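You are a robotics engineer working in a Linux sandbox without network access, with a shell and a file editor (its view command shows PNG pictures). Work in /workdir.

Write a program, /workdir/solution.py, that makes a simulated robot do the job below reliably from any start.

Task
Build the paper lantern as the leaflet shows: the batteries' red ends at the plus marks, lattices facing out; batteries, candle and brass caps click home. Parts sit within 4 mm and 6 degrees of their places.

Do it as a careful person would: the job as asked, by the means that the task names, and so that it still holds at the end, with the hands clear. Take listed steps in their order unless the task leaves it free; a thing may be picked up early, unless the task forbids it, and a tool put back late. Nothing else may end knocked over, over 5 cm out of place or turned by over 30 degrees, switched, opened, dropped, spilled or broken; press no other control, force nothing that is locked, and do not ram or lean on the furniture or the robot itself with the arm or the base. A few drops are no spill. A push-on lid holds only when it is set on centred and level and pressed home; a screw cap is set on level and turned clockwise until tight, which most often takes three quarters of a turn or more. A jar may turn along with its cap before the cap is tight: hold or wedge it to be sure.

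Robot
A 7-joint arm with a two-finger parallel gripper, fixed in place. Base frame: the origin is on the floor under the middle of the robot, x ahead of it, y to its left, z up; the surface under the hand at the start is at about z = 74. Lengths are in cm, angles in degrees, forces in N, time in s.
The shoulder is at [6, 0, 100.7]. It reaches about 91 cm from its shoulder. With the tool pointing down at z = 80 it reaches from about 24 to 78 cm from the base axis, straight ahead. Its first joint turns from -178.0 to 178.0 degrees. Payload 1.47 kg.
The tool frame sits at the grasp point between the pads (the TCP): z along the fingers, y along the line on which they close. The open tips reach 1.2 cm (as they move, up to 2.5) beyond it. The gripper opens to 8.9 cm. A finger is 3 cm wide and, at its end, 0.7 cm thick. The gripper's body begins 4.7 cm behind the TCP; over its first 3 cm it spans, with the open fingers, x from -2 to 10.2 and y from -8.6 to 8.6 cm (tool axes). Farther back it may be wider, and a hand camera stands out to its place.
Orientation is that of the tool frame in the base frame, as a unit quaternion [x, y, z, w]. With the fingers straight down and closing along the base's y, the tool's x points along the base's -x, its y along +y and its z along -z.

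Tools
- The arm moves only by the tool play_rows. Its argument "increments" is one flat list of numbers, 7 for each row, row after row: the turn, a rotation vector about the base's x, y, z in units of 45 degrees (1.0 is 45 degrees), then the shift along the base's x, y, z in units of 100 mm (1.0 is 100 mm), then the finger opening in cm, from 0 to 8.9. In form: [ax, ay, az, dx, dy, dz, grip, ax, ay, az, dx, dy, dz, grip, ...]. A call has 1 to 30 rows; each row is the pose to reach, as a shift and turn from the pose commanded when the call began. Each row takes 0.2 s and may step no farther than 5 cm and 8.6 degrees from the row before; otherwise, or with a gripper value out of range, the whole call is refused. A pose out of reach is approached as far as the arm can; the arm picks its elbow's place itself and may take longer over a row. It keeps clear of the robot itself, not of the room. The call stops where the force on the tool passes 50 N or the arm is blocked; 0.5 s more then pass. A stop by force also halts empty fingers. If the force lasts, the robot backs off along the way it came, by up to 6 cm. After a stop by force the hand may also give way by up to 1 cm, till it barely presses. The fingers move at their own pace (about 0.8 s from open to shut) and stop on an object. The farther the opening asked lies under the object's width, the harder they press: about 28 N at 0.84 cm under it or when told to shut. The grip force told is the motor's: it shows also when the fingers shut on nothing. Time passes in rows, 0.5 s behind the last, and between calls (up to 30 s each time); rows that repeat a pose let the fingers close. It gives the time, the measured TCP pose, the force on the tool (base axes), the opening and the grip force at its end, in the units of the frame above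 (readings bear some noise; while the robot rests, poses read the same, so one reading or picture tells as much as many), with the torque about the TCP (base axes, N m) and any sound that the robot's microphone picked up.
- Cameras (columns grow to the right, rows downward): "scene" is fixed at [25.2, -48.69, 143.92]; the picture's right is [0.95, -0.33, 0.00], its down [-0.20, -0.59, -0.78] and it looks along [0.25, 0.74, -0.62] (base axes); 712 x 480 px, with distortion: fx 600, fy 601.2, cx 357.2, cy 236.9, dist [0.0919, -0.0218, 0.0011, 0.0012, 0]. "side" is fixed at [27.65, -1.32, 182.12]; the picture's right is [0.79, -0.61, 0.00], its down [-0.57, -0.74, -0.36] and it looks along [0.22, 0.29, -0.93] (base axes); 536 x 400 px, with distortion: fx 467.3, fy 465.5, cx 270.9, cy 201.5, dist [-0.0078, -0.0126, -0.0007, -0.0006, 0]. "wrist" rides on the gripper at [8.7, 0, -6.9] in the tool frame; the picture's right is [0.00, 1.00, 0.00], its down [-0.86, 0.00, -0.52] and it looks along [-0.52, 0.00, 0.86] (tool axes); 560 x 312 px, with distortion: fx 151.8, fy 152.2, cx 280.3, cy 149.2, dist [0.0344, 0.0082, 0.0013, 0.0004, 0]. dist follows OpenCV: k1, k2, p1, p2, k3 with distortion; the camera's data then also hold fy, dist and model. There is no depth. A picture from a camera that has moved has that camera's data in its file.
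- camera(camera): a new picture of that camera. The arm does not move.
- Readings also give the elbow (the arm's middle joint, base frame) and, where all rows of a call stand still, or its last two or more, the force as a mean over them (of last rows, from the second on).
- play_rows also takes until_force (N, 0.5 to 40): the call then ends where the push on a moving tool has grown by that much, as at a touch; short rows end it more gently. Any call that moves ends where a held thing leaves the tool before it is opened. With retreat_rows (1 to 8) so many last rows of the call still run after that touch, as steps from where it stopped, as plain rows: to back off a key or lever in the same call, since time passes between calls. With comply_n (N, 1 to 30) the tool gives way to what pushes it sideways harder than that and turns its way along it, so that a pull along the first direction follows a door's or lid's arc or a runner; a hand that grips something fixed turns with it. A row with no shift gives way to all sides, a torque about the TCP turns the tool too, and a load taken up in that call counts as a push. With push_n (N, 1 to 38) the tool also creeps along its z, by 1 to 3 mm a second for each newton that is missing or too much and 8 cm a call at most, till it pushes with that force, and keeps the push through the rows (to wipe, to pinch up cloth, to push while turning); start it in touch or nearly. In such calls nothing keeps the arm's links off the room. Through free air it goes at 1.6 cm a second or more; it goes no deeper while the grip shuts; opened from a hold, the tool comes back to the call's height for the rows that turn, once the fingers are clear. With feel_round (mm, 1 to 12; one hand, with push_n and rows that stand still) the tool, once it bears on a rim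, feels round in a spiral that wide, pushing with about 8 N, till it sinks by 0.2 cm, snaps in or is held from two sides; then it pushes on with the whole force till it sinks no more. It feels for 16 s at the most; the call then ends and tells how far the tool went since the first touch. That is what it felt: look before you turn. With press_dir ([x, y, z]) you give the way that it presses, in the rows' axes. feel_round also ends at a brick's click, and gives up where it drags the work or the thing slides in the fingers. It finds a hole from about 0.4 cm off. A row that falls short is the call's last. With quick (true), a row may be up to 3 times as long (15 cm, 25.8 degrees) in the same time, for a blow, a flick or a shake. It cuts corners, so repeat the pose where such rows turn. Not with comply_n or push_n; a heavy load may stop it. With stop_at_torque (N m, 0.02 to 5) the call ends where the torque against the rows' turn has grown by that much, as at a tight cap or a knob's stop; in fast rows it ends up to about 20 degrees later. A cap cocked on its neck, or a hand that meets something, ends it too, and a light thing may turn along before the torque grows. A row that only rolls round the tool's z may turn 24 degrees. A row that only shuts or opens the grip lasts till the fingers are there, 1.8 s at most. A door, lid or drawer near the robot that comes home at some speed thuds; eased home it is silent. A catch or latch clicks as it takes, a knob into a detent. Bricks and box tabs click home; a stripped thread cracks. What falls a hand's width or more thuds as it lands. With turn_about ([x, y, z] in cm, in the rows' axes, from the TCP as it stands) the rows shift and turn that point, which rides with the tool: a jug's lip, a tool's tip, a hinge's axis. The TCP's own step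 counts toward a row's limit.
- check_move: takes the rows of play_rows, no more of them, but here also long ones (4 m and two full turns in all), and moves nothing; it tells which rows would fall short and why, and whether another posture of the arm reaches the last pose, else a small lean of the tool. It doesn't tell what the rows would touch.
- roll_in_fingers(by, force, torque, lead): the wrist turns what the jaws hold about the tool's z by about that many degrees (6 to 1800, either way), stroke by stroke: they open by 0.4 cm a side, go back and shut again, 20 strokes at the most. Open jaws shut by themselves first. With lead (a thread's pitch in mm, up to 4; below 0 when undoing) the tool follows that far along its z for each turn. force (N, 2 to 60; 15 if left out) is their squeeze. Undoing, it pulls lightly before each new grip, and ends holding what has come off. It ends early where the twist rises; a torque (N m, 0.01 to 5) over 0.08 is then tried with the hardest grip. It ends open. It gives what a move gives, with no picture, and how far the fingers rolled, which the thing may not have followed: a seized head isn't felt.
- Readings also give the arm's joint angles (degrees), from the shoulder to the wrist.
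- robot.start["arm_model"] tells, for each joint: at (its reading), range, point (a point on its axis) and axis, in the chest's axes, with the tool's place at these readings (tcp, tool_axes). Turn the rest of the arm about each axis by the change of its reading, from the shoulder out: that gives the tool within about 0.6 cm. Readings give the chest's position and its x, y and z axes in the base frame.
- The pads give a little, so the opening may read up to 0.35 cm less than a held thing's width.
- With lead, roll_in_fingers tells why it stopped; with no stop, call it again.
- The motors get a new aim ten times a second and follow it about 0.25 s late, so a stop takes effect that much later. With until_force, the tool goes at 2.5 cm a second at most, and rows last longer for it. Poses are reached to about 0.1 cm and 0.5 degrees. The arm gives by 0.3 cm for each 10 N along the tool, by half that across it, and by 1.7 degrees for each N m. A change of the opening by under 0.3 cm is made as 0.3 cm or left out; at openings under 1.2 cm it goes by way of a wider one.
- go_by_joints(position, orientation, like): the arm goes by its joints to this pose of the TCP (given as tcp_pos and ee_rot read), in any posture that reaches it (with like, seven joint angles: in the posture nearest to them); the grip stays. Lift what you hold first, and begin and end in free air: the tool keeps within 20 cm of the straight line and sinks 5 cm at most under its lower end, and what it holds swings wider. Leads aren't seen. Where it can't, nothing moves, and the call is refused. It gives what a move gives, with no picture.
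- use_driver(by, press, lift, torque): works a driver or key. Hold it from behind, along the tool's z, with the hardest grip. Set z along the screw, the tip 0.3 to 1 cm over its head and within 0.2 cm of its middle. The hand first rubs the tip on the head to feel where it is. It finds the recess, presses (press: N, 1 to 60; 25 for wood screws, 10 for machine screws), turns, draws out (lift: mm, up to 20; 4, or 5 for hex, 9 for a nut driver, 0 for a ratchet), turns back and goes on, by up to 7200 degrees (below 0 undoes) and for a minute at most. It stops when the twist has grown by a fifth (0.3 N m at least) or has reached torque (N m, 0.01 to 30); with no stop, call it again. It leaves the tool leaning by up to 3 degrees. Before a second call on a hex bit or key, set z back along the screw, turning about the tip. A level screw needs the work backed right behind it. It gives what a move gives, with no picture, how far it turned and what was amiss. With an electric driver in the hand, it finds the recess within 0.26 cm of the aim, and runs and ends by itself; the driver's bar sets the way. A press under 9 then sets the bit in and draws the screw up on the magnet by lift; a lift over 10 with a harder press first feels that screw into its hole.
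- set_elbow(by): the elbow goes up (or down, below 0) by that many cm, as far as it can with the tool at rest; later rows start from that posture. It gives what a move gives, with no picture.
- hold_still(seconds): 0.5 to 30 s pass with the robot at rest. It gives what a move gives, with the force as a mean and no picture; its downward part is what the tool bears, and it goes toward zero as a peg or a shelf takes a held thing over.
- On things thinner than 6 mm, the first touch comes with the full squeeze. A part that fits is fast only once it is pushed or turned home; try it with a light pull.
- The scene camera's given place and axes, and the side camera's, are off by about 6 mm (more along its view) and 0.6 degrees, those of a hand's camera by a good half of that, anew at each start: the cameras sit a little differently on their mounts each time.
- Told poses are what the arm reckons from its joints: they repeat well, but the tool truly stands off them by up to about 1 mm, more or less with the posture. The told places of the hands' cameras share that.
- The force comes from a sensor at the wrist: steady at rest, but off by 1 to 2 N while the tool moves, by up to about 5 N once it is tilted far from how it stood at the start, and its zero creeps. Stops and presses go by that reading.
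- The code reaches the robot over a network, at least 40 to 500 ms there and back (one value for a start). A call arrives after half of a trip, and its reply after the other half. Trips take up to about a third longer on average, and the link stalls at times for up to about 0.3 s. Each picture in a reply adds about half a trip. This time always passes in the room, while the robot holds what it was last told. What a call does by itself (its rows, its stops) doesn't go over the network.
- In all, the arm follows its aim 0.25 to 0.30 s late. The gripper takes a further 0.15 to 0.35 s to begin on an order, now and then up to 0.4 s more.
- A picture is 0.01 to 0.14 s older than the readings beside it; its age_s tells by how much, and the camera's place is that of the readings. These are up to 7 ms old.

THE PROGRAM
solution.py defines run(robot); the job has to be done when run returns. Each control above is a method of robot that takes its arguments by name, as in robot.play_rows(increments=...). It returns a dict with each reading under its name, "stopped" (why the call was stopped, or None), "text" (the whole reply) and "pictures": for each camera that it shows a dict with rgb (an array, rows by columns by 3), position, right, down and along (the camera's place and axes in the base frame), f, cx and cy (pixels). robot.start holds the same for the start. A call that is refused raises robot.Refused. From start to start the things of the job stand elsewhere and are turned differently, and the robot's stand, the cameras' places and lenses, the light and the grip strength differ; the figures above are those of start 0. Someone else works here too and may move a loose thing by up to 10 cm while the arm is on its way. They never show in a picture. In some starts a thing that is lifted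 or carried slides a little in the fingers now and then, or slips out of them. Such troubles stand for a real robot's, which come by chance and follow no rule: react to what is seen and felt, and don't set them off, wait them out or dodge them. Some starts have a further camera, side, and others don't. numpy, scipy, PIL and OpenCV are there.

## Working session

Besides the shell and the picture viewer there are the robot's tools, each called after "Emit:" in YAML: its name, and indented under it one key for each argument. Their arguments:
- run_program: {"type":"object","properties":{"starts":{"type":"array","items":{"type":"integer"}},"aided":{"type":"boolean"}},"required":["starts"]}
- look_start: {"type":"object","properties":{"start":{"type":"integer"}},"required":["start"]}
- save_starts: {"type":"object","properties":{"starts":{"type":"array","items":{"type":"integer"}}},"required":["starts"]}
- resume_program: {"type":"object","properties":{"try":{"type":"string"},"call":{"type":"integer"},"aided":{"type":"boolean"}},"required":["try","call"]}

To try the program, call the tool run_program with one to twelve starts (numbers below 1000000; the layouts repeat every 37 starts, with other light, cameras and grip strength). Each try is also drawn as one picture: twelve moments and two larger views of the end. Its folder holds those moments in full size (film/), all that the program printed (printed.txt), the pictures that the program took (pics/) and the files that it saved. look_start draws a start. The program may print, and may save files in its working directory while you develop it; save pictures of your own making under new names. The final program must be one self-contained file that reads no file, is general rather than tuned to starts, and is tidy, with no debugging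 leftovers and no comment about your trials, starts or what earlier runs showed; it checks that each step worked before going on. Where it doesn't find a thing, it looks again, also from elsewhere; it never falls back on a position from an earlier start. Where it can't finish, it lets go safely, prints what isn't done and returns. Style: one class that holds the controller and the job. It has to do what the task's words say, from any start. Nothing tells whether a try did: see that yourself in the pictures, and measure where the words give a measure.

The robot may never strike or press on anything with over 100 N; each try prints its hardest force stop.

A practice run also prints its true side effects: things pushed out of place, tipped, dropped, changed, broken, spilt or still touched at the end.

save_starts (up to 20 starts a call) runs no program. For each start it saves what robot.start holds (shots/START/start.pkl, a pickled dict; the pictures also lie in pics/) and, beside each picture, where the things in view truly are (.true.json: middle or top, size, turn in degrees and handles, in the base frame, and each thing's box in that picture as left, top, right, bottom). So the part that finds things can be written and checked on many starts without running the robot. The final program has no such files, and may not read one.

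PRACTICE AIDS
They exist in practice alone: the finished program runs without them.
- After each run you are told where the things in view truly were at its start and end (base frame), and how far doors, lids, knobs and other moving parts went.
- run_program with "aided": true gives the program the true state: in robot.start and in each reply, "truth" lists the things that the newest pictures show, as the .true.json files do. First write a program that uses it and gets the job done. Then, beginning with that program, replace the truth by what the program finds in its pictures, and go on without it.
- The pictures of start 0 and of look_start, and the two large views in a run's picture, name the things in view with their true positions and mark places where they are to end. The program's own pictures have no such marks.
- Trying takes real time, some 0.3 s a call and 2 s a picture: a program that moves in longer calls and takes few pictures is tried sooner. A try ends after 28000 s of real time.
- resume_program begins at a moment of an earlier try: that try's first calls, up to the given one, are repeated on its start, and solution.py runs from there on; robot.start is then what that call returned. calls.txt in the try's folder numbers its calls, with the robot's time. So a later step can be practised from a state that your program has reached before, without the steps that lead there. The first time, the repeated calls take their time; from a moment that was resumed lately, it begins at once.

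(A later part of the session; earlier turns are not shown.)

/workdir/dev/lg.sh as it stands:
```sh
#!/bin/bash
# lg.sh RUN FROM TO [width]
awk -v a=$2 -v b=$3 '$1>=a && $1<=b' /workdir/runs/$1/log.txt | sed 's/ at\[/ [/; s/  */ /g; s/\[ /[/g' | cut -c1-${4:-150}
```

Emit:
run_program:
  starts: [67,72,73,74,75,76,77,78,79,80,81,82]
  aided: true

```text
start 67: the program ran to its end; ended at 1107 s after 562 calls; force stops 0; side effects: none; picture: runs/031_start67/film.png
truly, at the start (base frame, cm): lantern plinth middle [43.4, 46.8, 76.0], turned 166.0 degrees; grooved post middle [61.5, 33.3, 83.0], turned -45.0 degrees; grooved post middle [66.1, 28.7, 83.0], turned -45.0 degrees; grooved post middle [70.7, 24.1, 83.0], turned -45.0 degrees; grooved post middle [75.3, 19.5, 83.0], turned -45.0 degrees; cream lattice panel middle [17.4, 70.2, 80.7], turned -44.0 degrees; red lattice panel middle [27.7, 60.2, 80.7], turned -44.0 degrees; cream lattice panel middle [22.3, 75.2, 80.7], turned -44.0 degrees; red lattice panel middle [32.6, 65.2, 80.7], turned -44.0 degrees; top rail middle [46.2, 16.6, 75.4], turned 129.0 degrees; top rail middle [53.7, 19.3, 75.4], turned -45.0 degrees; top rail middle [57.2, 22.9, 75.4], turned -45.0 degrees; top rail middle [60.7, 26.4, 75.4], turned -45.0 degrees; lantern roof middle [19.1, 54.0, 77.1], turned -131.0 degrees; lantern battery middle [59.2, 1.1, 75.1], turned 7.0 degrees; lantern battery middle [65.0, 13.8, 75.5], turned -148.0 degrees
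truly, at the end (base frame, cm): lantern plinth middle [43.4, 46.8, 76.0], turned 166.0 degrees; grooved post middle [39.0, 54.1, 83.0], turned -104.0 degrees; grooved post middle [50.7, 51.2, 83.0], turned 166.0 degrees; grooved post middle [47.8, 39.5, 83.0], turned 76.0 degrees; grooved post middle [36.1, 42.4, 83.0], turned -14.0 degrees; cream lattice panel middle [44.8, 52.6, 82.7], turned 166.0 degrees; red lattice panel middle [49.3, 45.4, 82.7], turned 76.0 degrees; cream lattice panel middle [42.0, 40.9, 82.7], turned -14.0 degrees; red lattice panel middle [37.6, 48.2, 82.7], turned -104.0 degrees; top rail middle [42.0, 41.0, 89.4], turned 166.0 degrees; top rail middle [44.9, 52.6, 89.4], turned -14.0 degrees; top rail middle [37.7, 48.3, 89.4], turned 76.0 degrees; top rail middle [49.3, 45.3, 89.4], turned 76.0 degrees; lantern roof middle [43.5, 46.8, 91.7], turned 166.0 degrees; lantern battery middle [42.5, 43.5, 77.9], turned 166.0 degrees; lantern battery middle [44.3, 50.1, 77.9], turned 166.0 degrees
The lantern is built.
562 1106s END cpu 79

start 72: the program ran to its end; ended at 1220 s after 653 calls; force stops 0; side effects: none; picture: runs/031_start72/film.png
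truly, at the start (base frame, cm): lantern plinth middle [41.0, -5.1, 76.0], turned 9.0 degrees; grooved post middle [50.6, -22.3, 83.0], turned -83.0 degrees; grooved post middle [51.4, -28.7, 83.0], turned -83.0 degrees; grooved post middle [52.2, -35.2, 83.0], turned -83.0 degrees; grooved post middle [53.0, -41.6, 83.0], turned -83.0 degrees; cream lattice panel middle [45.7, 31.5, 80.7], turned -90.0 degrees; red lattice panel middle [45.8, 17.1, 80.7], turned -90.0 degrees; cream lattice panel middle [52.7, 31.5, 80.7], turned -90.0 degrees; red lattice panel middle [52.8, 17.1, 80.7], turned -90.0 degrees; top rail middle [30.5, -25.3, 75.4], turned -72.0 degrees; top rail middle [35.9, -28.5, 75.4], turned -83.0 degrees; top rail middle [40.8, -27.9, 75.4], turned -83.0 degrees; top rail middle [45.8, -27.2, 75.4], turned -83.0 degrees; lantern roof middle [38.2, 15.4, 77.1], turned -176.0 degrees; lantern battery middle [29.2, -46.4, 75.2], turned 3.0 degrees; lantern battery middle [37.8, -49.5, 74.7], turned 170.0 degrees
truly, at the end (base frame, cm): lantern plinth middle [41.0, -5.1, 76.0], turned 9.0 degrees; grooved post middle [48.0, -10.0, 83.1], turned 99.0 degrees; grooved post middle [46.0, 1.8, 83.1], turned -170.0 degrees; grooved post middle [36.1, -12.0, 83.1], turned 9.0 degrees; grooved post middle [34.1, -0.2, 83.1], turned -81.0 degrees; cream lattice panel middle [42.1, -11.0, 82.7], turned 10.0 degrees; red lattice panel middle [35.1, -6.1, 82.7], turned -81.0 degrees; cream lattice panel middle [40.1, 0.8, 82.7], turned -170.0 degrees; red lattice panel middle [47.0, -4.1, 82.7], turned 99.0 degrees; top rail middle [40.1, 0.8, 89.4], turned 9.0 degrees; top rail middle [42.1, -11.1, 89.4], turned 9.0 degrees; top rail middle [35.1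, -6.1, 89.4], turned -80.0 degrees; top rail middle [47.0, -4.1, 89.4], turned -81.0 degrees; lantern roof middle [41.1, -5.2, 91.7], turned -171.0 degrees; lantern battery middle [40.6, -1.8, 77.9], turned 9.0 degrees; lantern battery middle [41.7, -8.5, 77.9], turned 9.0 degrees
225 412s MISHAP a post slipped out of the fingers
225 412s TROUBLE a post slipped out of the fingers
The lantern is built.
653 1220s END cpu 126

start 73: the program ran to its end; ended at 1098 s after 554 calls; force stops 0; side effects: none; picture: runs/031_start73/film.png
truly, at the start (base frame, cm): 
truly, at the end (base frame, cm): lantern plinth middle [37.2, 29.5, 76.0], turned 14.0 degrees; grooved post middle [41.6, 36.8, 83.1], turned -166.0 degrees; grooved post middle [44.5, 25.2, 83.1], turned 104.0 degrees; grooved post middle [30.0, 34.0, 83.1], turned -76.0 degrees; grooved post middle [32.8, 22.3, 83.1], turned 13.0 degrees; cream lattice panel middle [38.6, 23.8, 82.7], turned 14.0 degrees; red lattice panel middle [43.1, 31.0, 82.7], turned 104.0 degrees; cream lattice panel middle [35.9, 35.4, 82.7], turned -166.0 degrees; red lattice panel middle [31.4, 28.2, 82.7], turned -76.0 degrees; top rail middle [38.7, 23.8, 89.4], turned 14.0 degrees; top rail middle [35.8, 35.4, 89.4], turned 14.0 degrees; top rail middle [31.4, 28.1, 89.4], turned 104.0 degrees; top rail middle [43.1, 31.0, 89.4], turned 104.0 degrees; lantern roof middle [37.2, 29.5, 91.7], turned 14.0 degrees; lantern battery middle [36.5, 32.8, 77.9], turned 14.0 degrees; lantern battery middle [38.1, 26.3, 77.9], turned 14.0 degrees
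498 1004s TROUBLE the fingers did not get hold of a cap
The lantern is built.
554 1098s END cpu 78

start 74: the program ran to its end; ended at 1122 s after 549 calls; force stops 0; side effects: none; picture: runs/031_start74/film.png
truly, at the start (base frame, cm): lantern plinth middle [39.7, 28.8, 76.0], turned 32.0 degrees; grooved post middle [63.9, 20.4, 83.0], turned -49.0 degrees; grooved post middle [68.2, 15.5, 83.0], turned -49.0 degrees; grooved post middle [72.5, 10.6, 83.0], turned -49.0 degrees; grooved post middle [76.7, 5.7, 83.0], turned -49.0 degrees; cream lattice panel middle [18.7, 55.3, 80.7], turned -45.0 degrees; red lattice panel middle [28.8, 45.0, 80.7], turned -45.0 degrees; cream lattice panel middle [23.7, 60.2, 80.7], turned -45.0 degrees; red lattice panel middle [33.8, 50.0, 80.7], turned -45.0 degrees; top rail middle [44.3, 2.5, 74.6], turned -55.0 degrees; top rail middle [49.5, 9.0, 75.4], turned 136.0 degrees; top rail middle [58.9, 10.4, 75.4], turned -49.0 degrees; top rail middle [62.7, 13.6, 75.4], turned -49.0 degrees; lantern roof middle [18.0, 38.7, 77.1], turned 127.0 degrees; lantern battery middle [66.1, -11.5, 75.2], turned 144.0 degrees; lantern battery middle [55.9, -3.1, 75.5], turned 8.0 degrees
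truly, at the end (base frame, cm): lantern plinth middle [39.7, 28.9, 76.0], turned 32.0 degrees; grooved post middle [41.6, 37.2, 83.0], turned -148.0 degrees; grooved post middle [48.0, 27.1, 83.0], turned 122.0 degrees; grooved post middle [37.8, 20.6, 83.0], turned 32.0 degrees; grooved post middle [31.4, 30.8, 83.0], turned -58.0 degrees; cream lattice panel middle [43.0, 23.9, 82.7], turned 32.0 degrees; red lattice panel middle [44.7, 32.2, 82.7], turned 122.0 degrees; cream lattice panel middle [36.5, 34.1, 82.7], turned -148.0 degrees; red lattice panel middle [34.6, 25.8, 82.7], turned -58.0 degrees; top rail middle [42.9, 23.9, 89.4], turned 32.0 degrees; top rail middle [36.5, 34.0, 89.4], turned -148.0 degrees; top rail middle [34.6, 25.7, 89.4], turned 122.0 degrees; top rail middle [44.8, 32.2, 89.4], turned 122.0 degrees; lantern roof middle [39.6, 29.0, 91.7], turned 122.0 degrees; lantern battery middle [41.6, 26.1, 77.9], turned 32.0 degrees; electric candle middle [39.7, 28.9, 79.9], turned 85.0 degrees
The lantern is built.
549 1122s END cpu 77

start 75: the program ran to its end; ended at 1177 s after 654 calls; force stops 0; side effects: none; picture: runs/031_start75/film.png
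truly, at the start (base frame, cm): lantern plinth middle [38.3, 30.5, 76.0], turned 33.0 degrees; grooved post middle [59.4, 25.2, 83.0], turned -42.0 degrees; grooved post middle [64.3, 20.9, 83.0], turned -42.0 degrees; grooved post middle [69.2, 16.6, 83.0], turned -42.0 degrees; grooved post middle [74.0, 12.3, 83.0], turned -42.0 degrees; cream lattice panel middle [16.0, 63.6, 80.7], turned -45.0 degrees; red lattice panel middle [26.1, 53.5, 80.7], turned -45.0 degrees; cream lattice panel middle [20.9, 68.6, 80.7], turned -45.0 degrees; red lattice panel middle [31.1, 58.4, 80.7], turned -45.0 degrees; top rail middle [49.1, 7.2, 75.4], turned -42.0 degrees; top rail middle [52.4, 10.9, 75.4], turned -42.0 degrees; top rail middle [55.7, 14.6, 75.4], turned -42.0 degrees; top rail middle [59.1, 18.4, 75.4], turned -42.0 degrees; lantern roof middle [18.6, 46.2, 77.1], turned -45.0 degrees; lantern battery middle [71.5, 5.1, 75.5], turned -16.0 degrees; lantern battery middle [67.6, -7.8, 74.7], turned 34.0 degrees
truly, at the end (base frame, cm): lantern plinth middle [38.4, 30.6, 76.0], turned 33.0 degrees; grooved post middle [40.2, 38.9, 83.1], turned -147.0 degrees; grooved post middle [46.7, 28.7, 83.0], turned 123.0 degrees; grooved post middle [36.6, 22.3, 83.0], turned 33.0 degrees; grooved post middle [30.1, 32.4, 83.1], turned -58.0 degrees; cream lattice panel middle [41.7, 25.6, 82.7], turned 33.0 degrees; red lattice panel middle [43.5, 33.8, 82.7], turned 123.0 degrees; cream lattice panel middle [35.2, 35.7, 82.7], turned -147.0 degrees; red lattice panel middle [33.3, 27.3, 82.7], turned -58.0 degrees; top rail middle [41.6, 25.5, 89.4], turned 33.0 degrees; top rail middle [35.1, 35.6, 89.4], turned 33.0 degrees; top rail middle [33.3, 27.3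, 89.4], turned 122.0 degrees; top rail middle [43.4, 33.8, 89.4], turned 122.0 degrees; lantern roof middle [38.4, 30.5, 91.7], turned -57.0 degrees; lantern battery middle [36.6, 33.5, 77.9], turned 33.0 degrees; lantern battery middle [40.3, 27.8, 77.9], turned 33.0 degrees
90 161s MISHAP a battery did not click home
90 161s TROUBLE a battery did not click home
525 971s MISHAP a cap slipped out of the fingers
525 971s TROUBLE a cap slipped out of the fingers
The lantern is built.
654 1177s END cpu 94

start 76: the program ran to its end; ended at 42 s after 23 calls; force stops 0; side effects: none; picture: runs/031_start76/film.png
truly, at the start (base frame, cm): lantern plinth middle [36.8, -15.9, 76.0], turned 148.0 degrees; grooved post middle [44.9, -33.6, 83.0], turned -90.0 degrees; grooved post middle [44.9, -40.1, 83.0], turned -90.0 degrees; grooved post middle [44.9, -46.6, 83.0], turned -90.0 degrees; grooved post middle [44.9, -53.1, 83.0], turned -90.0 degrees; cream lattice panel middle [43.4, 21.7, 80.7], turned -89.0 degrees; red lattice panel middle [43.7, 7.3, 80.7], turned -89.0 degrees; cream lattice panel middle [50.4, 21.8, 80.7], turned -89.0 degrees; red lattice panel middle [50.7, 7.4, 80.7], turned -89.0 degrees; top rail middle [24.5, -37.9, 75.4], turned -90.0 degrees; top rail middle [29.5, -37.9, 75.4], turned -90.0 degrees; top rail middle [34.5, -37.9, 75.4], turned -90.0 degrees; top rail middle [39.5, -37.9, 75.4], turned -90.0 degrees; lantern roof middle [33.2, 7.3, 77.1], turned -89.0 degrees; lantern battery middle [25.1, -60.4, 74.7], turned -179.0 degrees; lantern battery middle [30.2, -53.1, 75.9], turned -90.0 degrees
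truly, at the end (base frame, cm): lantern plinth middle [36.8, -15.9, 76.0], turned 148.0 degrees; grooved post middle [44.9, -33.6, 83.0], turned -90.0 degrees; grooved post middle [44.9, -40.1, 83.0], turned -90.0 degrees; grooved post middle [44.9, -46.6, 83.0], turned -90.0 degrees; grooved post middle [44.9, -53.1, 83.0], turned -90.0 degrees; cream lattice panel middle [43.4, 21.7, 80.7], turned -89.0 degrees; red lattice panel middle [43.7, 7.3, 80.7], turned -89.0 degrees; cream lattice panel middle [50.4, 21.8, 80.7], turned -89.0 degrees; red lattice panel middle [50.7, 7.4, 80.7], turned -89.0 degrees; top rail middle [24.5, -37.9, 75.4], turned -90.0 degrees; top rail middle [29.5, -37.9, 75.4], turned -90.0 degrees; top rail middle [34.5, -37.9, 75.4], turned -90.0 degrees; top rail middle [39.5, -37.9, 75.4], turned -90.0 degrees; lantern roof middle [33.2, 7.3, 77.1], turned -89.0 degrees; lantern battery middle [25.1, -60.4, 74.7], turned -179.0 degrees; lantern battery middle [30.2, -53.1, 75.9], turned -90.0 degrees
Stopped: the plinth, the mats and the leaflet were not all found
Not done: batteries, candle, posts, cream panels, red panels, lower rails, upper rails, brass caps, roof
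23 42s END cpu 10

start 77: the program ran to its end; ended at 1077 s after 540 calls; force stops 0; side effects: none; picture: runs/031_start77/film.png
truly, at the start (base frame, cm): lantern plinth middle [53.0, 27.7, 76.0], turned 44.0 degrees; grooved post middle [72.6, 16.9, 83.0], turned -51.0 degrees; grooved post middle [76.6, 11.9, 83.0], turned -51.0 degrees; grooved post middle [80.7, 6.8, 83.0], turned -51.0 degrees; grooved post middle [84.8, 1.7, 83.0], turned -51.0 degrees; cream lattice panel middle [22.6, 57.8, 80.7], turned -49.0 degrees; red lattice panel middle [32.0, 46.9, 80.7], turned -49.0 degrees; cream lattice panel middle [27.9, 62.4, 80.7], turned -49.0 degrees; red lattice panel middle [37.3, 51.4, 80.7], turned -49.0 degrees; top rail middle [60.0, -4.7, 75.1], turned 130.0 degrees; top rail middle [63.2, 4.0, 75.4], turned -51.0 degrees; top rail middle [67.2, 7.1, 75.4], turned -51.0 degrees; top rail middle [71.1, 10.2, 75.4], turned -51.0 degrees; lantern roof middle [27.7, 32.3, 77.0], turned -26.0 degrees; lantern battery middle [72.3, -6.2, 75.9], turned 123.0 degrees; lantern battery middle [54.6, 9.8, 75.3], turned -47.0 degrees
truly, at the end (base frame, cm): lantern plinth middle [53.0, 27.7, 76.0], turned 44.0 degrees; grooved post middle [61.5, 27.5, 83.1], turned 134.0 degrees; grooved post middle [53.2, 36.2, 83.1], turned -136.0 degrees; grooved post middle [52.8, 19.2, 83.0], turned 44.0 degrees; grooved post middle [44.5, 27.8, 83.1], turned -46.0 degrees; cream lattice panel middle [57.2, 23.4, 82.7], turned 44.0 degrees; red lattice panel middle [48.7, 23.5, 82.7], turned -46.0 degrees; cream lattice panel middle [48.9, 32.0, 82.7], turned -136.0 degrees; red lattice panel middle [57.4, 31.8, 82.7], turned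 134.0 degrees; top rail middle [48.8, 32.0, 89.4], turned -136.0 degrees; top rail middle [57.1, 23.4, 89.4], turned 44.0 degrees; top rail middle [48.7, 23.5, 89.4], turned -46.0 degrees; top rail middle [57.3, 31.8, 89.4], turned -46.0 degrees; lantern roof middle [53.1, 27.7, 91.7], turned -46.0 degrees; lantern battery middle [55.4, 25.3, 78.0], turned 44.0 degrees; lantern battery middle [50.7, 30.2, 77.9], turned 44.0 degrees
426 881s TROUBLE the fingers did not get hold of a cap
The lantern is built.
540 1077s END cpu 76

start 78: the program ran to its end; ended at 1147 s after 559 calls; force stops 0; side effects: none; picture: runs/031_start78/film.png
truly, at the start (base frame, cm): lantern plinth middle [46.2, -14.2, 76.0], turned 92.0 degrees; grooved post middle [54.5, -31.3, 83.0], turned -93.0 degrees; grooved post middle [54.3, -37.8, 83.0], turned -93.0 degrees; grooved post middle [54.0, -44.3, 83.0], turned -93.0 degrees; grooved post middle [53.7, -50.8, 83.0], turned -93.0 degrees; cream lattice panel middle [46.2, 29.2, 80.7], turned -93.0 degrees; red lattice panel middle [45.4, 14.8, 80.7], turned -93.0 degrees; cream lattice panel middle [53.2, 28.8, 80.7], turned -93.0 degrees; red lattice panel middle [52.4, 14.4, 80.7], turned -93.0 degrees; top rail middle [34.0, -34.7, 75.4], turned -93.0 degrees; top rail middle [39.0, -34.9, 75.4], turned -93.0 degrees; top rail middle [44.0, -35.2, 75.4], turned -93.0 degrees; top rail middle [49.0, -35.4, 75.4], turned -93.0 degrees; lantern roof middle [34.9, 10.4, 77.1], turned -161.0 degrees; lantern battery middle [30.0, -52.1, 75.3], turned 9.0 degrees; lantern battery middle [40.0, -55.3, 75.3], turned -87.0 degrees
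truly, at the end (base frame, cm): lantern plinth middle [46.2, -14.2, 76.0], turned 92.0 degrees; grooved post middle [52.4, -20.0, 83.1], turned 92.0 degrees; grooved post middle [52.0, -8.0, 83.1], turned -178.0 degrees; grooved post middle [40.4, -20.4, 83.1], turned 2.0 degrees; grooved post middle [40.0, -8.4, 83.1], turned -88.0 degrees; cream lattice panel middle [40.2, -14.3, 82.7], turned -88.0 degrees; red lattice panel middle [46.4, -20.1, 82.7], turned 2.0 degrees; cream lattice panel middle [52.2, -13.9, 82.7], turned 91.0 degrees; red lattice panel middle [46.1, -8.2, 82.7], turned -178.0 degrees; top rail middle [40.2, -14.4, 89.4], turned -88.0 degrees; top rail middle [52.2, -14.0, 89.4], turned -88.0 degrees; top rail middle [46.0, -8.2, 89.4], turned 2.0 degrees; top rail middle [46.3, -20.2, 89.4], turned 2.0 degrees; lantern roof middle [46.2, -14.1, 91.7], turned -178.0 degrees; lantern battery middle [42.8, -14.4, 78.0], turned 92.0 degrees; lantern battery middle [49.6, -14.1, 77.9], turned 92.0 degrees
306 657s MISHAP a red panel has slid in the fingers
The lantern is built.
559 1147s END cpu 87

start 79: the program ran to its end; ended at 1265 s after 601 calls; force stops 0; side effects: none; picture: runs/031_start79/film.png
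truly, at the start (base frame, cm): lantern plinth middle [43.8, -13.7, 76.0], turned 93.0 degrees; grooved post middle [51.4, -30.9, 83.0], turned -91.0 degrees; grooved post middle [51.3, -37.4, 83.0], turned -91.0 degrees; grooved post middle [51.1, -43.9, 83.0], turned -91.0 degrees; grooved post middle [51.0, -50.4, 83.0], turned -91.0 degrees; cream lattice panel middle [47.1, 21.5, 80.7], turned -92.0 degrees; red lattice panel middle [46.6, 7.1, 80.7], turned -92.0 degrees; cream lattice panel middle [54.1, 21.3, 80.7], turned -92.0 degrees; red lattice panel middle [53.5, 6.9, 80.7], turned -92.0 degrees; top rail middle [29.7, -34.8, 75.4], turned -95.0 degrees; top rail middle [35.9, -34.9, 75.4], turned -91.0 degrees; top rail middle [40.9, -35.0, 75.4], turned -91.0 degrees; top rail middle [45.9, -35.1, 75.4], turned -91.0 degrees; lantern roof middle [33.7, 7.5, 77.1], turned -178.0 degrees; lantern battery middle [28.0, -59.5, 74.7], turned -89.0 degrees; lantern battery middle [29.4, -46.4, 75.5], turned 176.0 degrees
truly, at the end (base frame, cm): lantern plinth middle [43.8, -13.7, 76.0], turned 93.0 degrees; grooved post middle [50.1, -19.4, 83.0], turned 93.0 degrees; grooved post middle [49.6, -7.4, 83.0], turned -177.0 degrees; grooved post middle [38.1, -20.0, 83.0], turned 3.0 degrees; grooved post middle [37.6, -8.0, 83.0], turned -87.0 degrees; cream lattice panel middle [37.9, -14.0, 82.7], turned -87.0 degrees; red lattice panel middle [44.2, -19.7, 82.7], turned 3.0 degrees; cream lattice panel middle [49.8, -13.4, 82.7], turned 93.0 degrees; red lattice panel middle [43.6, -7.7, 82.7], turned -177.0 degrees; top rail middle [37.9, -14.0, 89.4], turned -88.0 degrees; top rail middle [49.8, -13.4, 89.4], turned -87.0 degrees; top rail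 middle [43.6, -7.7, 89.4], turned 3.0 degrees; top rail middle [44.1, -19.7, 89.4], turned 3.0 degrees; lantern roof middle [43.8, -13.7, 91.7], turned -177.0 degrees; lantern battery middle [47.2, -13.4, 77.9], turned 93.0 degrees; lantern battery middle [40.4, -13.9, 77.9], turned 93.0 degrees
64 151s MISHAP a battery slipped out of the fingers
64 151s TROUBLE a battery slipped out of the fingers
283 609s MISHAP a cream panel has slid in the fingers
297 639s MISHAP a cream panel has slid in the fingers
The lantern is built.
601 1265s END cpu 84

start 80: the program ran to its end; ended at 1240 s after 560 calls; force stops 0; side effects: none; picture: runs/031_start80/film.png
truly, at the start (base frame, cm): lantern plinth middle [38.1, -2.4, 76.0], turned -33.0 degrees; grooved post middle [49.6, -26.7, 83.0], turned -95.0 degrees; grooved post middle [49.0, -33.2, 83.0], turned -95.0 degrees; grooved post middle [48.4, -39.6, 83.0], turned -95.0 degrees; grooved post middle [47.7, -46.1, 83.0], turned -95.0 degrees; cream lattice panel middle [42.4, 32.6, 80.7], turned -92.0 degrees; red lattice panel middle [41.8, 18.2, 80.7], turned -92.0 degrees; cream lattice panel middle [49.4, 32.3, 80.7], turned -92.0 degrees; red lattice panel middle [48.8, 17.9, 80.7], turned -92.0 degrees; top rail middle [23.2, -21.0, 74.6], turned -84.0 degrees; top rail middle [33.9, -29.5, 75.4], turned -95.0 degrees; top rail middle [38.8, -30.0, 75.4], turned -95.0 degrees; top rail middle [43.8, -30.5, 75.4], turned -95.0 degrees; lantern roof middle [27.9, 20.2, 77.1], turned -90.0 degrees; lantern battery middle [31.0, -48.1, 75.5], turned -43.0 degrees; lantern battery middle [29.4, -38.0, 75.5], turned 80.0 degrees
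truly, at the end (base frame, cm): lantern plinth middle [38.1, -2.4, 76.0], turned -33.0 degrees; grooved post middle [46.4, -0.7, 83.1], turned 147.0 degrees; grooved post middle [39.9, -10.8, 83.0], turned 57.0 degrees; grooved post middle [36.3, 5.9, 83.0], turned -123.0 degrees; grooved post middle [29.8, -4.2, 83.0], turned -33.0 degrees; cream lattice panel middle [34.9, -7.5, 82.7], turned -33.0 degrees; red lattice panel middle [43.2, -5.7, 82.7], turned 57.0 degrees; cream lattice panel middle [41.4, 2.6, 82.7], turned 147.0 degrees; red lattice panel middle [33.1, 0.8, 82.7], turned -122.0 degrees; top rail middle [34.9, -7.5, 89.4], turned -33.0 degrees; top rail middle [41.3, 2.6, 89.4], turned -33.0 degrees; top rail middle [33.1, 0.8, 89.4], turned 58.0 degrees; top rail middle [43.1, -5.7, 89.4], turned 58.0 degrees; lantern roof middle [38.0, -2.5, 91.7], turned -123.0 degrees; lantern battery middle [40.0, 0.4, 78.0], turned -33.0 degrees; lantern battery middle [36.4, -5.4, 78.0], turned -33.0 degrees
The lantern is built.
560 1240s END cpu 80

start 81: the program ran to its end; ended at 983 s after 539 calls; force stops 0; side effects: none; picture: runs/031_start81/film.png
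truly, at the start (base frame, cm): lantern plinth middle [42.8, 41.5, 76.0], turned -43.0 degrees; grooved post middle [59.0, 29.9, 83.0], turned -53.0 degrees; grooved post middle [62.9, 24.7, 83.0], turned -53.0 degrees; grooved post middle [66.8, 19.5, 83.0], turned -53.0 degrees; grooved post middle [70.7, 14.3, 83.0], turned -53.0 degrees; cream lattice panel middle [9.4, 68.2, 80.7], turned -38.0 degrees; red lattice panel middle [20.8, 59.4, 80.7], turned -38.0 degrees; cream lattice panel middle [13.7, 73.8, 80.7], turned -38.0 degrees; red lattice panel middle [25.1, 64.9, 80.7], turned -38.0 degrees; top rail middle [40.1, 20.1, 75.4], turned -40.0 degrees; top rail middle [49.3, 17.2, 75.4], turned -53.0 degrees; top rail middle [53.3, 20.2, 75.4], turned -53.0 degrees; top rail middle [57.3, 23.2, 75.4], turned -53.0 degrees; lantern roof middle [20.1, 46.9, 77.1], turned 147.0 degrees; lantern battery middle [57.2, 3.7, 75.9], turned -140.0 degrees; lantern battery middle [68.4, 1.9, 74.7], turned -110.0 degrees
truly, at the end (base frame, cm): lantern plinth middle [42.8, 41.5, 76.0], turned -43.0 degrees; grooved post middle [42.6, 50.0, 83.0], turned -133.0 degrees; grooved post middle [51.3, 41.8, 83.0], turned 137.0 degrees; grooved post middle [43.1, 33.0, 83.0], turned 46.0 degrees; grooved post middle [34.3, 41.2, 83.0], turned -43.0 degrees; cream lattice panel middle [38.7, 37.1, 82.7], turned -44.0 degrees; red lattice panel middle [47.2, 37.5, 82.7], turned 47.0 degrees; cream lattice panel middle [46.9, 45.9, 82.7], turned 136.0 degrees; red lattice panel middle [38.4, 45.7, 82.7], turned -133.0 degrees; top rail middle [38.7, 37.1, 89.4], turned 137.0 degrees; top rail middle [46.9, 45.9, 89.4], turned 137.0 degrees; top rail middle [47.2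, 37.4, 89.4], turned 47.0 degrees; top rail middle [38.4, 45.6, 89.4], turned 47.0 degrees; lantern roof middle [42.8, 41.5, 91.7], turned 137.0 degrees; lantern battery middle [45.2, 43.9, 77.9], turned -43.0 degrees; lantern battery middle [40.4, 39.1, 78.0], turned -43.0 degrees
The lantern is built.
539 983s END cpu 79

start 82: the program ran to its end; ended at 1072 s after 526 calls; force stops 0; side effects: none; picture: runs/031_start82/film.png
truly, at the start (base frame, cm): lantern plinth middle [40.7, -11.5, 76.0], turned 102.0 degrees; grooved post middle [47.9, -28.2, 83.0], turned -87.0 degrees; grooved post middle [48.3, -34.7, 83.0], turned -87.0 degrees; grooved post middle [48.6, -41.2, 83.0], turned -87.0 degrees; grooved post middle [48.9, -47.6, 83.0], turned -87.0 degrees; cream lattice panel middle [40.3, 29.4, 80.7], turned -87.0 degrees; red lattice panel middle [41.0, 15.1, 80.7], turned -87.0 degrees; cream lattice panel middle [47.3, 29.8, 80.7], turned -87.0 degrees; red lattice panel middle [48.0, 15.4, 80.7], turned -87.0 degrees; top rail middle [27.7, -26.1, 75.4], turned 96.0 degrees; top rail middle [32.8, -33.3, 75.4], turned -87.0 degrees; top rail middle [37.8, -33.0, 75.4], turned -87.0 degrees; top rail middle [42.7, -32.7, 75.4], turned -87.0 degrees; lantern roof middle [32.8, 7.0, 77.1], turned -170.0 degrees; lantern battery middle [41.4, -53.9, 75.2], turned 74.0 degrees; lantern battery middle [24.6, -39.8, 75.2], turned -159.0 degrees
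truly, at the end (base frame, cm): lantern plinth middle [40.7, -11.5, 76.0], turned 102.0 degrees; grooved post middle [47.9, -16.1, 83.1], turned 102.0 degrees; grooved post middle [45.4, -4.3, 83.0], turned -168.0 degrees; grooved post middle [36.1, -18.6, 83.0], turned 12.0 degrees; grooved post middle [33.6, -6.9, 83.0], turned -78.0 degrees; cream lattice panel middle [34.9, -12.8, 82.7], turned -79.0 degrees; red lattice panel middle [42.1, -17.3, 82.7], turned 12.0 degrees; cream lattice panel middle [46.6, -10.2, 82.7], turned 102.0 degrees; red lattice panel middle [39.5, -5.6, 82.7], turned -168.0 degrees; top rail middle [34.9, -12.7, 89.4], turned 102.0 degrees; top rail middle [46.6, -10.3, 89.4], turned -78.0 degrees; top rail middle [39.5, -5.6, 89.4], turned 12.0 degrees; top rail middle [42.0, -17.4, 89.4], turned 12.0 degrees; lantern roof middle [40.7, -11.5, 91.7], turned -168.0 degrees; lantern battery middle [37.4, -12.3, 77.9], turned 102.0 degrees; electric candle middle [40.7, -11.5, 79.9], turned 58.0 degrees
The lantern is built.
526 1072s END cpu 75
```

```bash
cd /workdir; dev/lg.sh 031_start76 0 30 150; ls runs/031_start76/mine | grep png | tr '\n' ' '; python - <<'E'
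import cv2,glob,numpy as np
fs=sorted(glob.glob('/workdir/runs/031_start76/mine/*.png'))[:9]; ims=[cv2.imread(f) for f in fs]
while len(ims)%3: ims.append(0*ims[0])
cv2.imwrite('/workdir/v/t1.png',cv2.resize(np.vstack([np.hstack(ims[k:k+3]) for k in range(0,len(ims),3)]),None,fx=.8,fy=.8,interpolation=cv2.INTER_AREA))
E
```

```text
10 15s found #1 mat of the posts s0.34 c0.58 n1503 [83.67 -14.33 75.39]
22 37s found #2 leaflet s0.26 c0.73 n1521 [52.39 9.89 86.58]
23 42s END cpu 10
004_wrist.png 006_wrist.png 008_wrist.png 010_wrist.png 012_wrist.png 015_wrist.png 017_wrist.png 019_wrist.png 022_wrist.png 
```

View /workdir/v/t1.png

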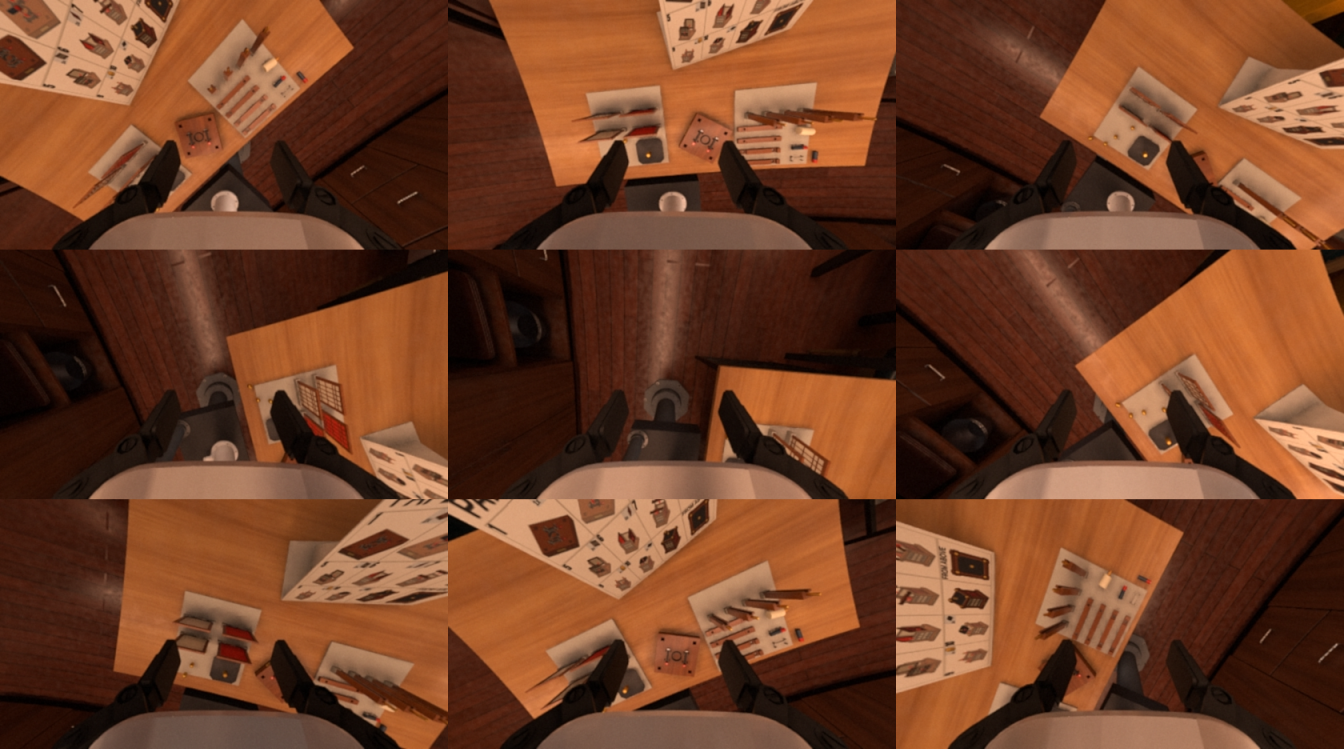

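Emit:
save_starts:
  starts: [200,201,202,203,204,205,206,207,208,209,210,211,212,213,214,215,216,217,218,219]

```text
shots/200: start.pkl, pics/000_scene.true.json, pics/000_wrist.true.json, pics/000_side.true.json
shots/201: start.pkl, pics/000_scene.true.json, pics/000_wrist.true.json, pics/000_side.true.json
shots/202: start.pkl, pics/000_scene.true.json, pics/000_wrist.true.json, pics/000_side.true.json
shots/203: start.pkl, pics/000_scene.true.json, pics/000_wrist.true.json, pics/000_side.true.json
shots/204: start.pkl, pics/000_scene.true.json, pics/000_wrist.true.json, pics/000_side.true.json
shots/205: start.pkl, pics/000_scene.true.json, pics/000_wrist.true.json, pics/000_side.true.json
shots/206: start.pkl, pics/000_scene.true.json, pics/000_wrist.true.json, pics/000_side.true.json
shots/207: start.pkl, pics/000_scene.true.json, pics/000_wrist.true.json, pics/000_side.true.json
shots/208: start.pkl, pics/000_scene.true.json, pics/000_wrist.true.json, pics/000_side.true.json
shots/209: start.pkl, pics/000_scene.true.json, pics/000_wrist.true.json, pics/000_side.true.json
shots/210: start.pkl, pics/000_scene.true.json, pics/000_wrist.true.json, pics/000_side.true.json
shots/211: start.pkl, pics/000_scene.true.json, pics/000_wrist.true.json, pics/000_side.true.json
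shots/212: start.pkl, pics/000_scene.true.json, pics/000_wrist.true.json, pics/000_side.true.json
shots/213: start.pkl, pics/000_scene.true.json, pics/000_wrist.true.json, pics/000_side.true.json
shots/214: start.pkl, pics/000_scene.true.json, pics/000_wrist.true.json, pics/000_side.true.json
shots/215: start.pkl, pics/000_scene.true.json, pics/000_wrist.true.json, pics/000_side.true.json
shots/216: start.pkl, pics/000_scene.true.json, pics/000_wrist.true.json, pics/000_side.true.json
shots/217: start.pkl, pics/000_scene.true.json, pics/000_wrist.true.json, pics/000_side.true.json
shots/218: start.pkl, pics/000_scene.true.json, pics/000_wrist.true.json, pics/000_side.true.json
shots/219: start.pkl, pics/000_scene.true.json, pics/000_wrist.true.json, pics/000_side.true.json
```

```bash
cd /workdir && cat > dev/t41.py <<'E'
import cv2,glob,numpy as np,re
np.set_printoptions(precision=2,suppress=True,linewidth=200)
def stats(f):
    rgb=cv2.imread(f)[...,::-1].astype(np.float32); log=np.log(cv2.GaussianBlur(rgb,(0,0),.7)+8)
    red,yellow,light=log[...,0]-log[...,1],log[...,1]-log[...,2],log.mean(2); u=np.s_[:len(rgb)*55//100:2,::2]
    br=light[u]>np.percentile(light[u],90)-.6
    return np.c_[red[u][br],yellow[u][br],light[u][br]],np.array([np.median(c[285:305,230:330]) for c in (red,yellow,light)])
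runs={}
for d in sorted(glob.glob('/workdir/runs/0[23]*_start*')):
    fs=sorted(glob.glob(d+'/pics/0[0-2]*wrist.png'))[1:9]
    if len(fs)>5: runs[int(d.split('start')[1])]=fs
rows=[]
for s,fs in sorted(runs.items()):
    S=[stats(f) for f in fs]; P=np.vstack([a for a,_ in S]); t=P[:,0]+P[:,1]
    th=cv2.threshold(np.uint8(np.clip(t*120,0,255)),0,255,cv2.THRESH_OTSU)[0]/120
    rows.append(np.r_[s,np.median(P[t<th],0),np.median(P[t>=th],0),np.median([b for _,b in S],0),th])
R=np.array(rows); print(len(R)); print('      grey r y l | table r y l | body r y l | otsu')
for q in (0,5,50,95,100): print(q,np.percentile(R[:,1:],q,axis=0))
print('table-grey',np.percentile(R[:,4:7]-R[:,1:4],(0,50,100),axis=0).T.ravel()); print('body-grey',np.percentile(R[:,7:10]-R[:,1:4],(0,50,100),axis=0).T.ravel())
for r in R[np.argsort(R[:,1]+R[:,2])][[0,1,2,-4,-3,-2,-1]]: print(r)
E
python dev/t41.py
```

```text
80
      grey r y l | table r y l | body r y l | otsu
0 [0.08 0.14 4.64 0.35 0.5  4.36 0.09 0.1  3.8  0.56]
5 [0.14 0.19 4.76 0.41 0.55 4.48 0.15 0.14 4.06 0.66]
50 [0.18 0.23 4.88 0.45 0.6  4.57 0.21 0.19 4.74 0.73]
95 [0.22 0.25 5.03 0.5  0.62 4.71 0.31 0.24 4.97 0.78]
100 [0.31 0.28 5.35 0.59 0.66 5.02 0.47 0.32 5.31 0.93]
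table-grey [ 0.26  0.27  0.28  0.35  0.37  0.39 -0.36 -0.31 -0.23]
body-grey [-0.03  0.02  0.24 -0.09 -0.04  0.09 -1.11 -0.13  0.46]
[63.    0.08  0.15  4.95  0.35  0.52  4.69  0.09  0.1   4.94  0.56]
[14.    0.13  0.17  4.87  0.4   0.54  4.55  0.14  0.13  4.73  0.62]
[67.    0.13  0.17  5.03  0.4   0.54  4.72  0.22  0.17  4.77  0.62]
[36.    0.23  0.25  4.81  0.5   0.62  4.49  0.25  0.21  4.77  0.8 ]
[70.    0.22  0.25  4.8   0.5   0.62  4.53  0.23  0.2   4.69  0.8 ]
[60.    0.22  0.26  4.86  0.5   0.62  4.53  0.24  0.22  4.8   0.81]
[76.    0.31  0.28  4.89  0.59  0.66  4.58  0.3   0.19  4.82  0.93]
```

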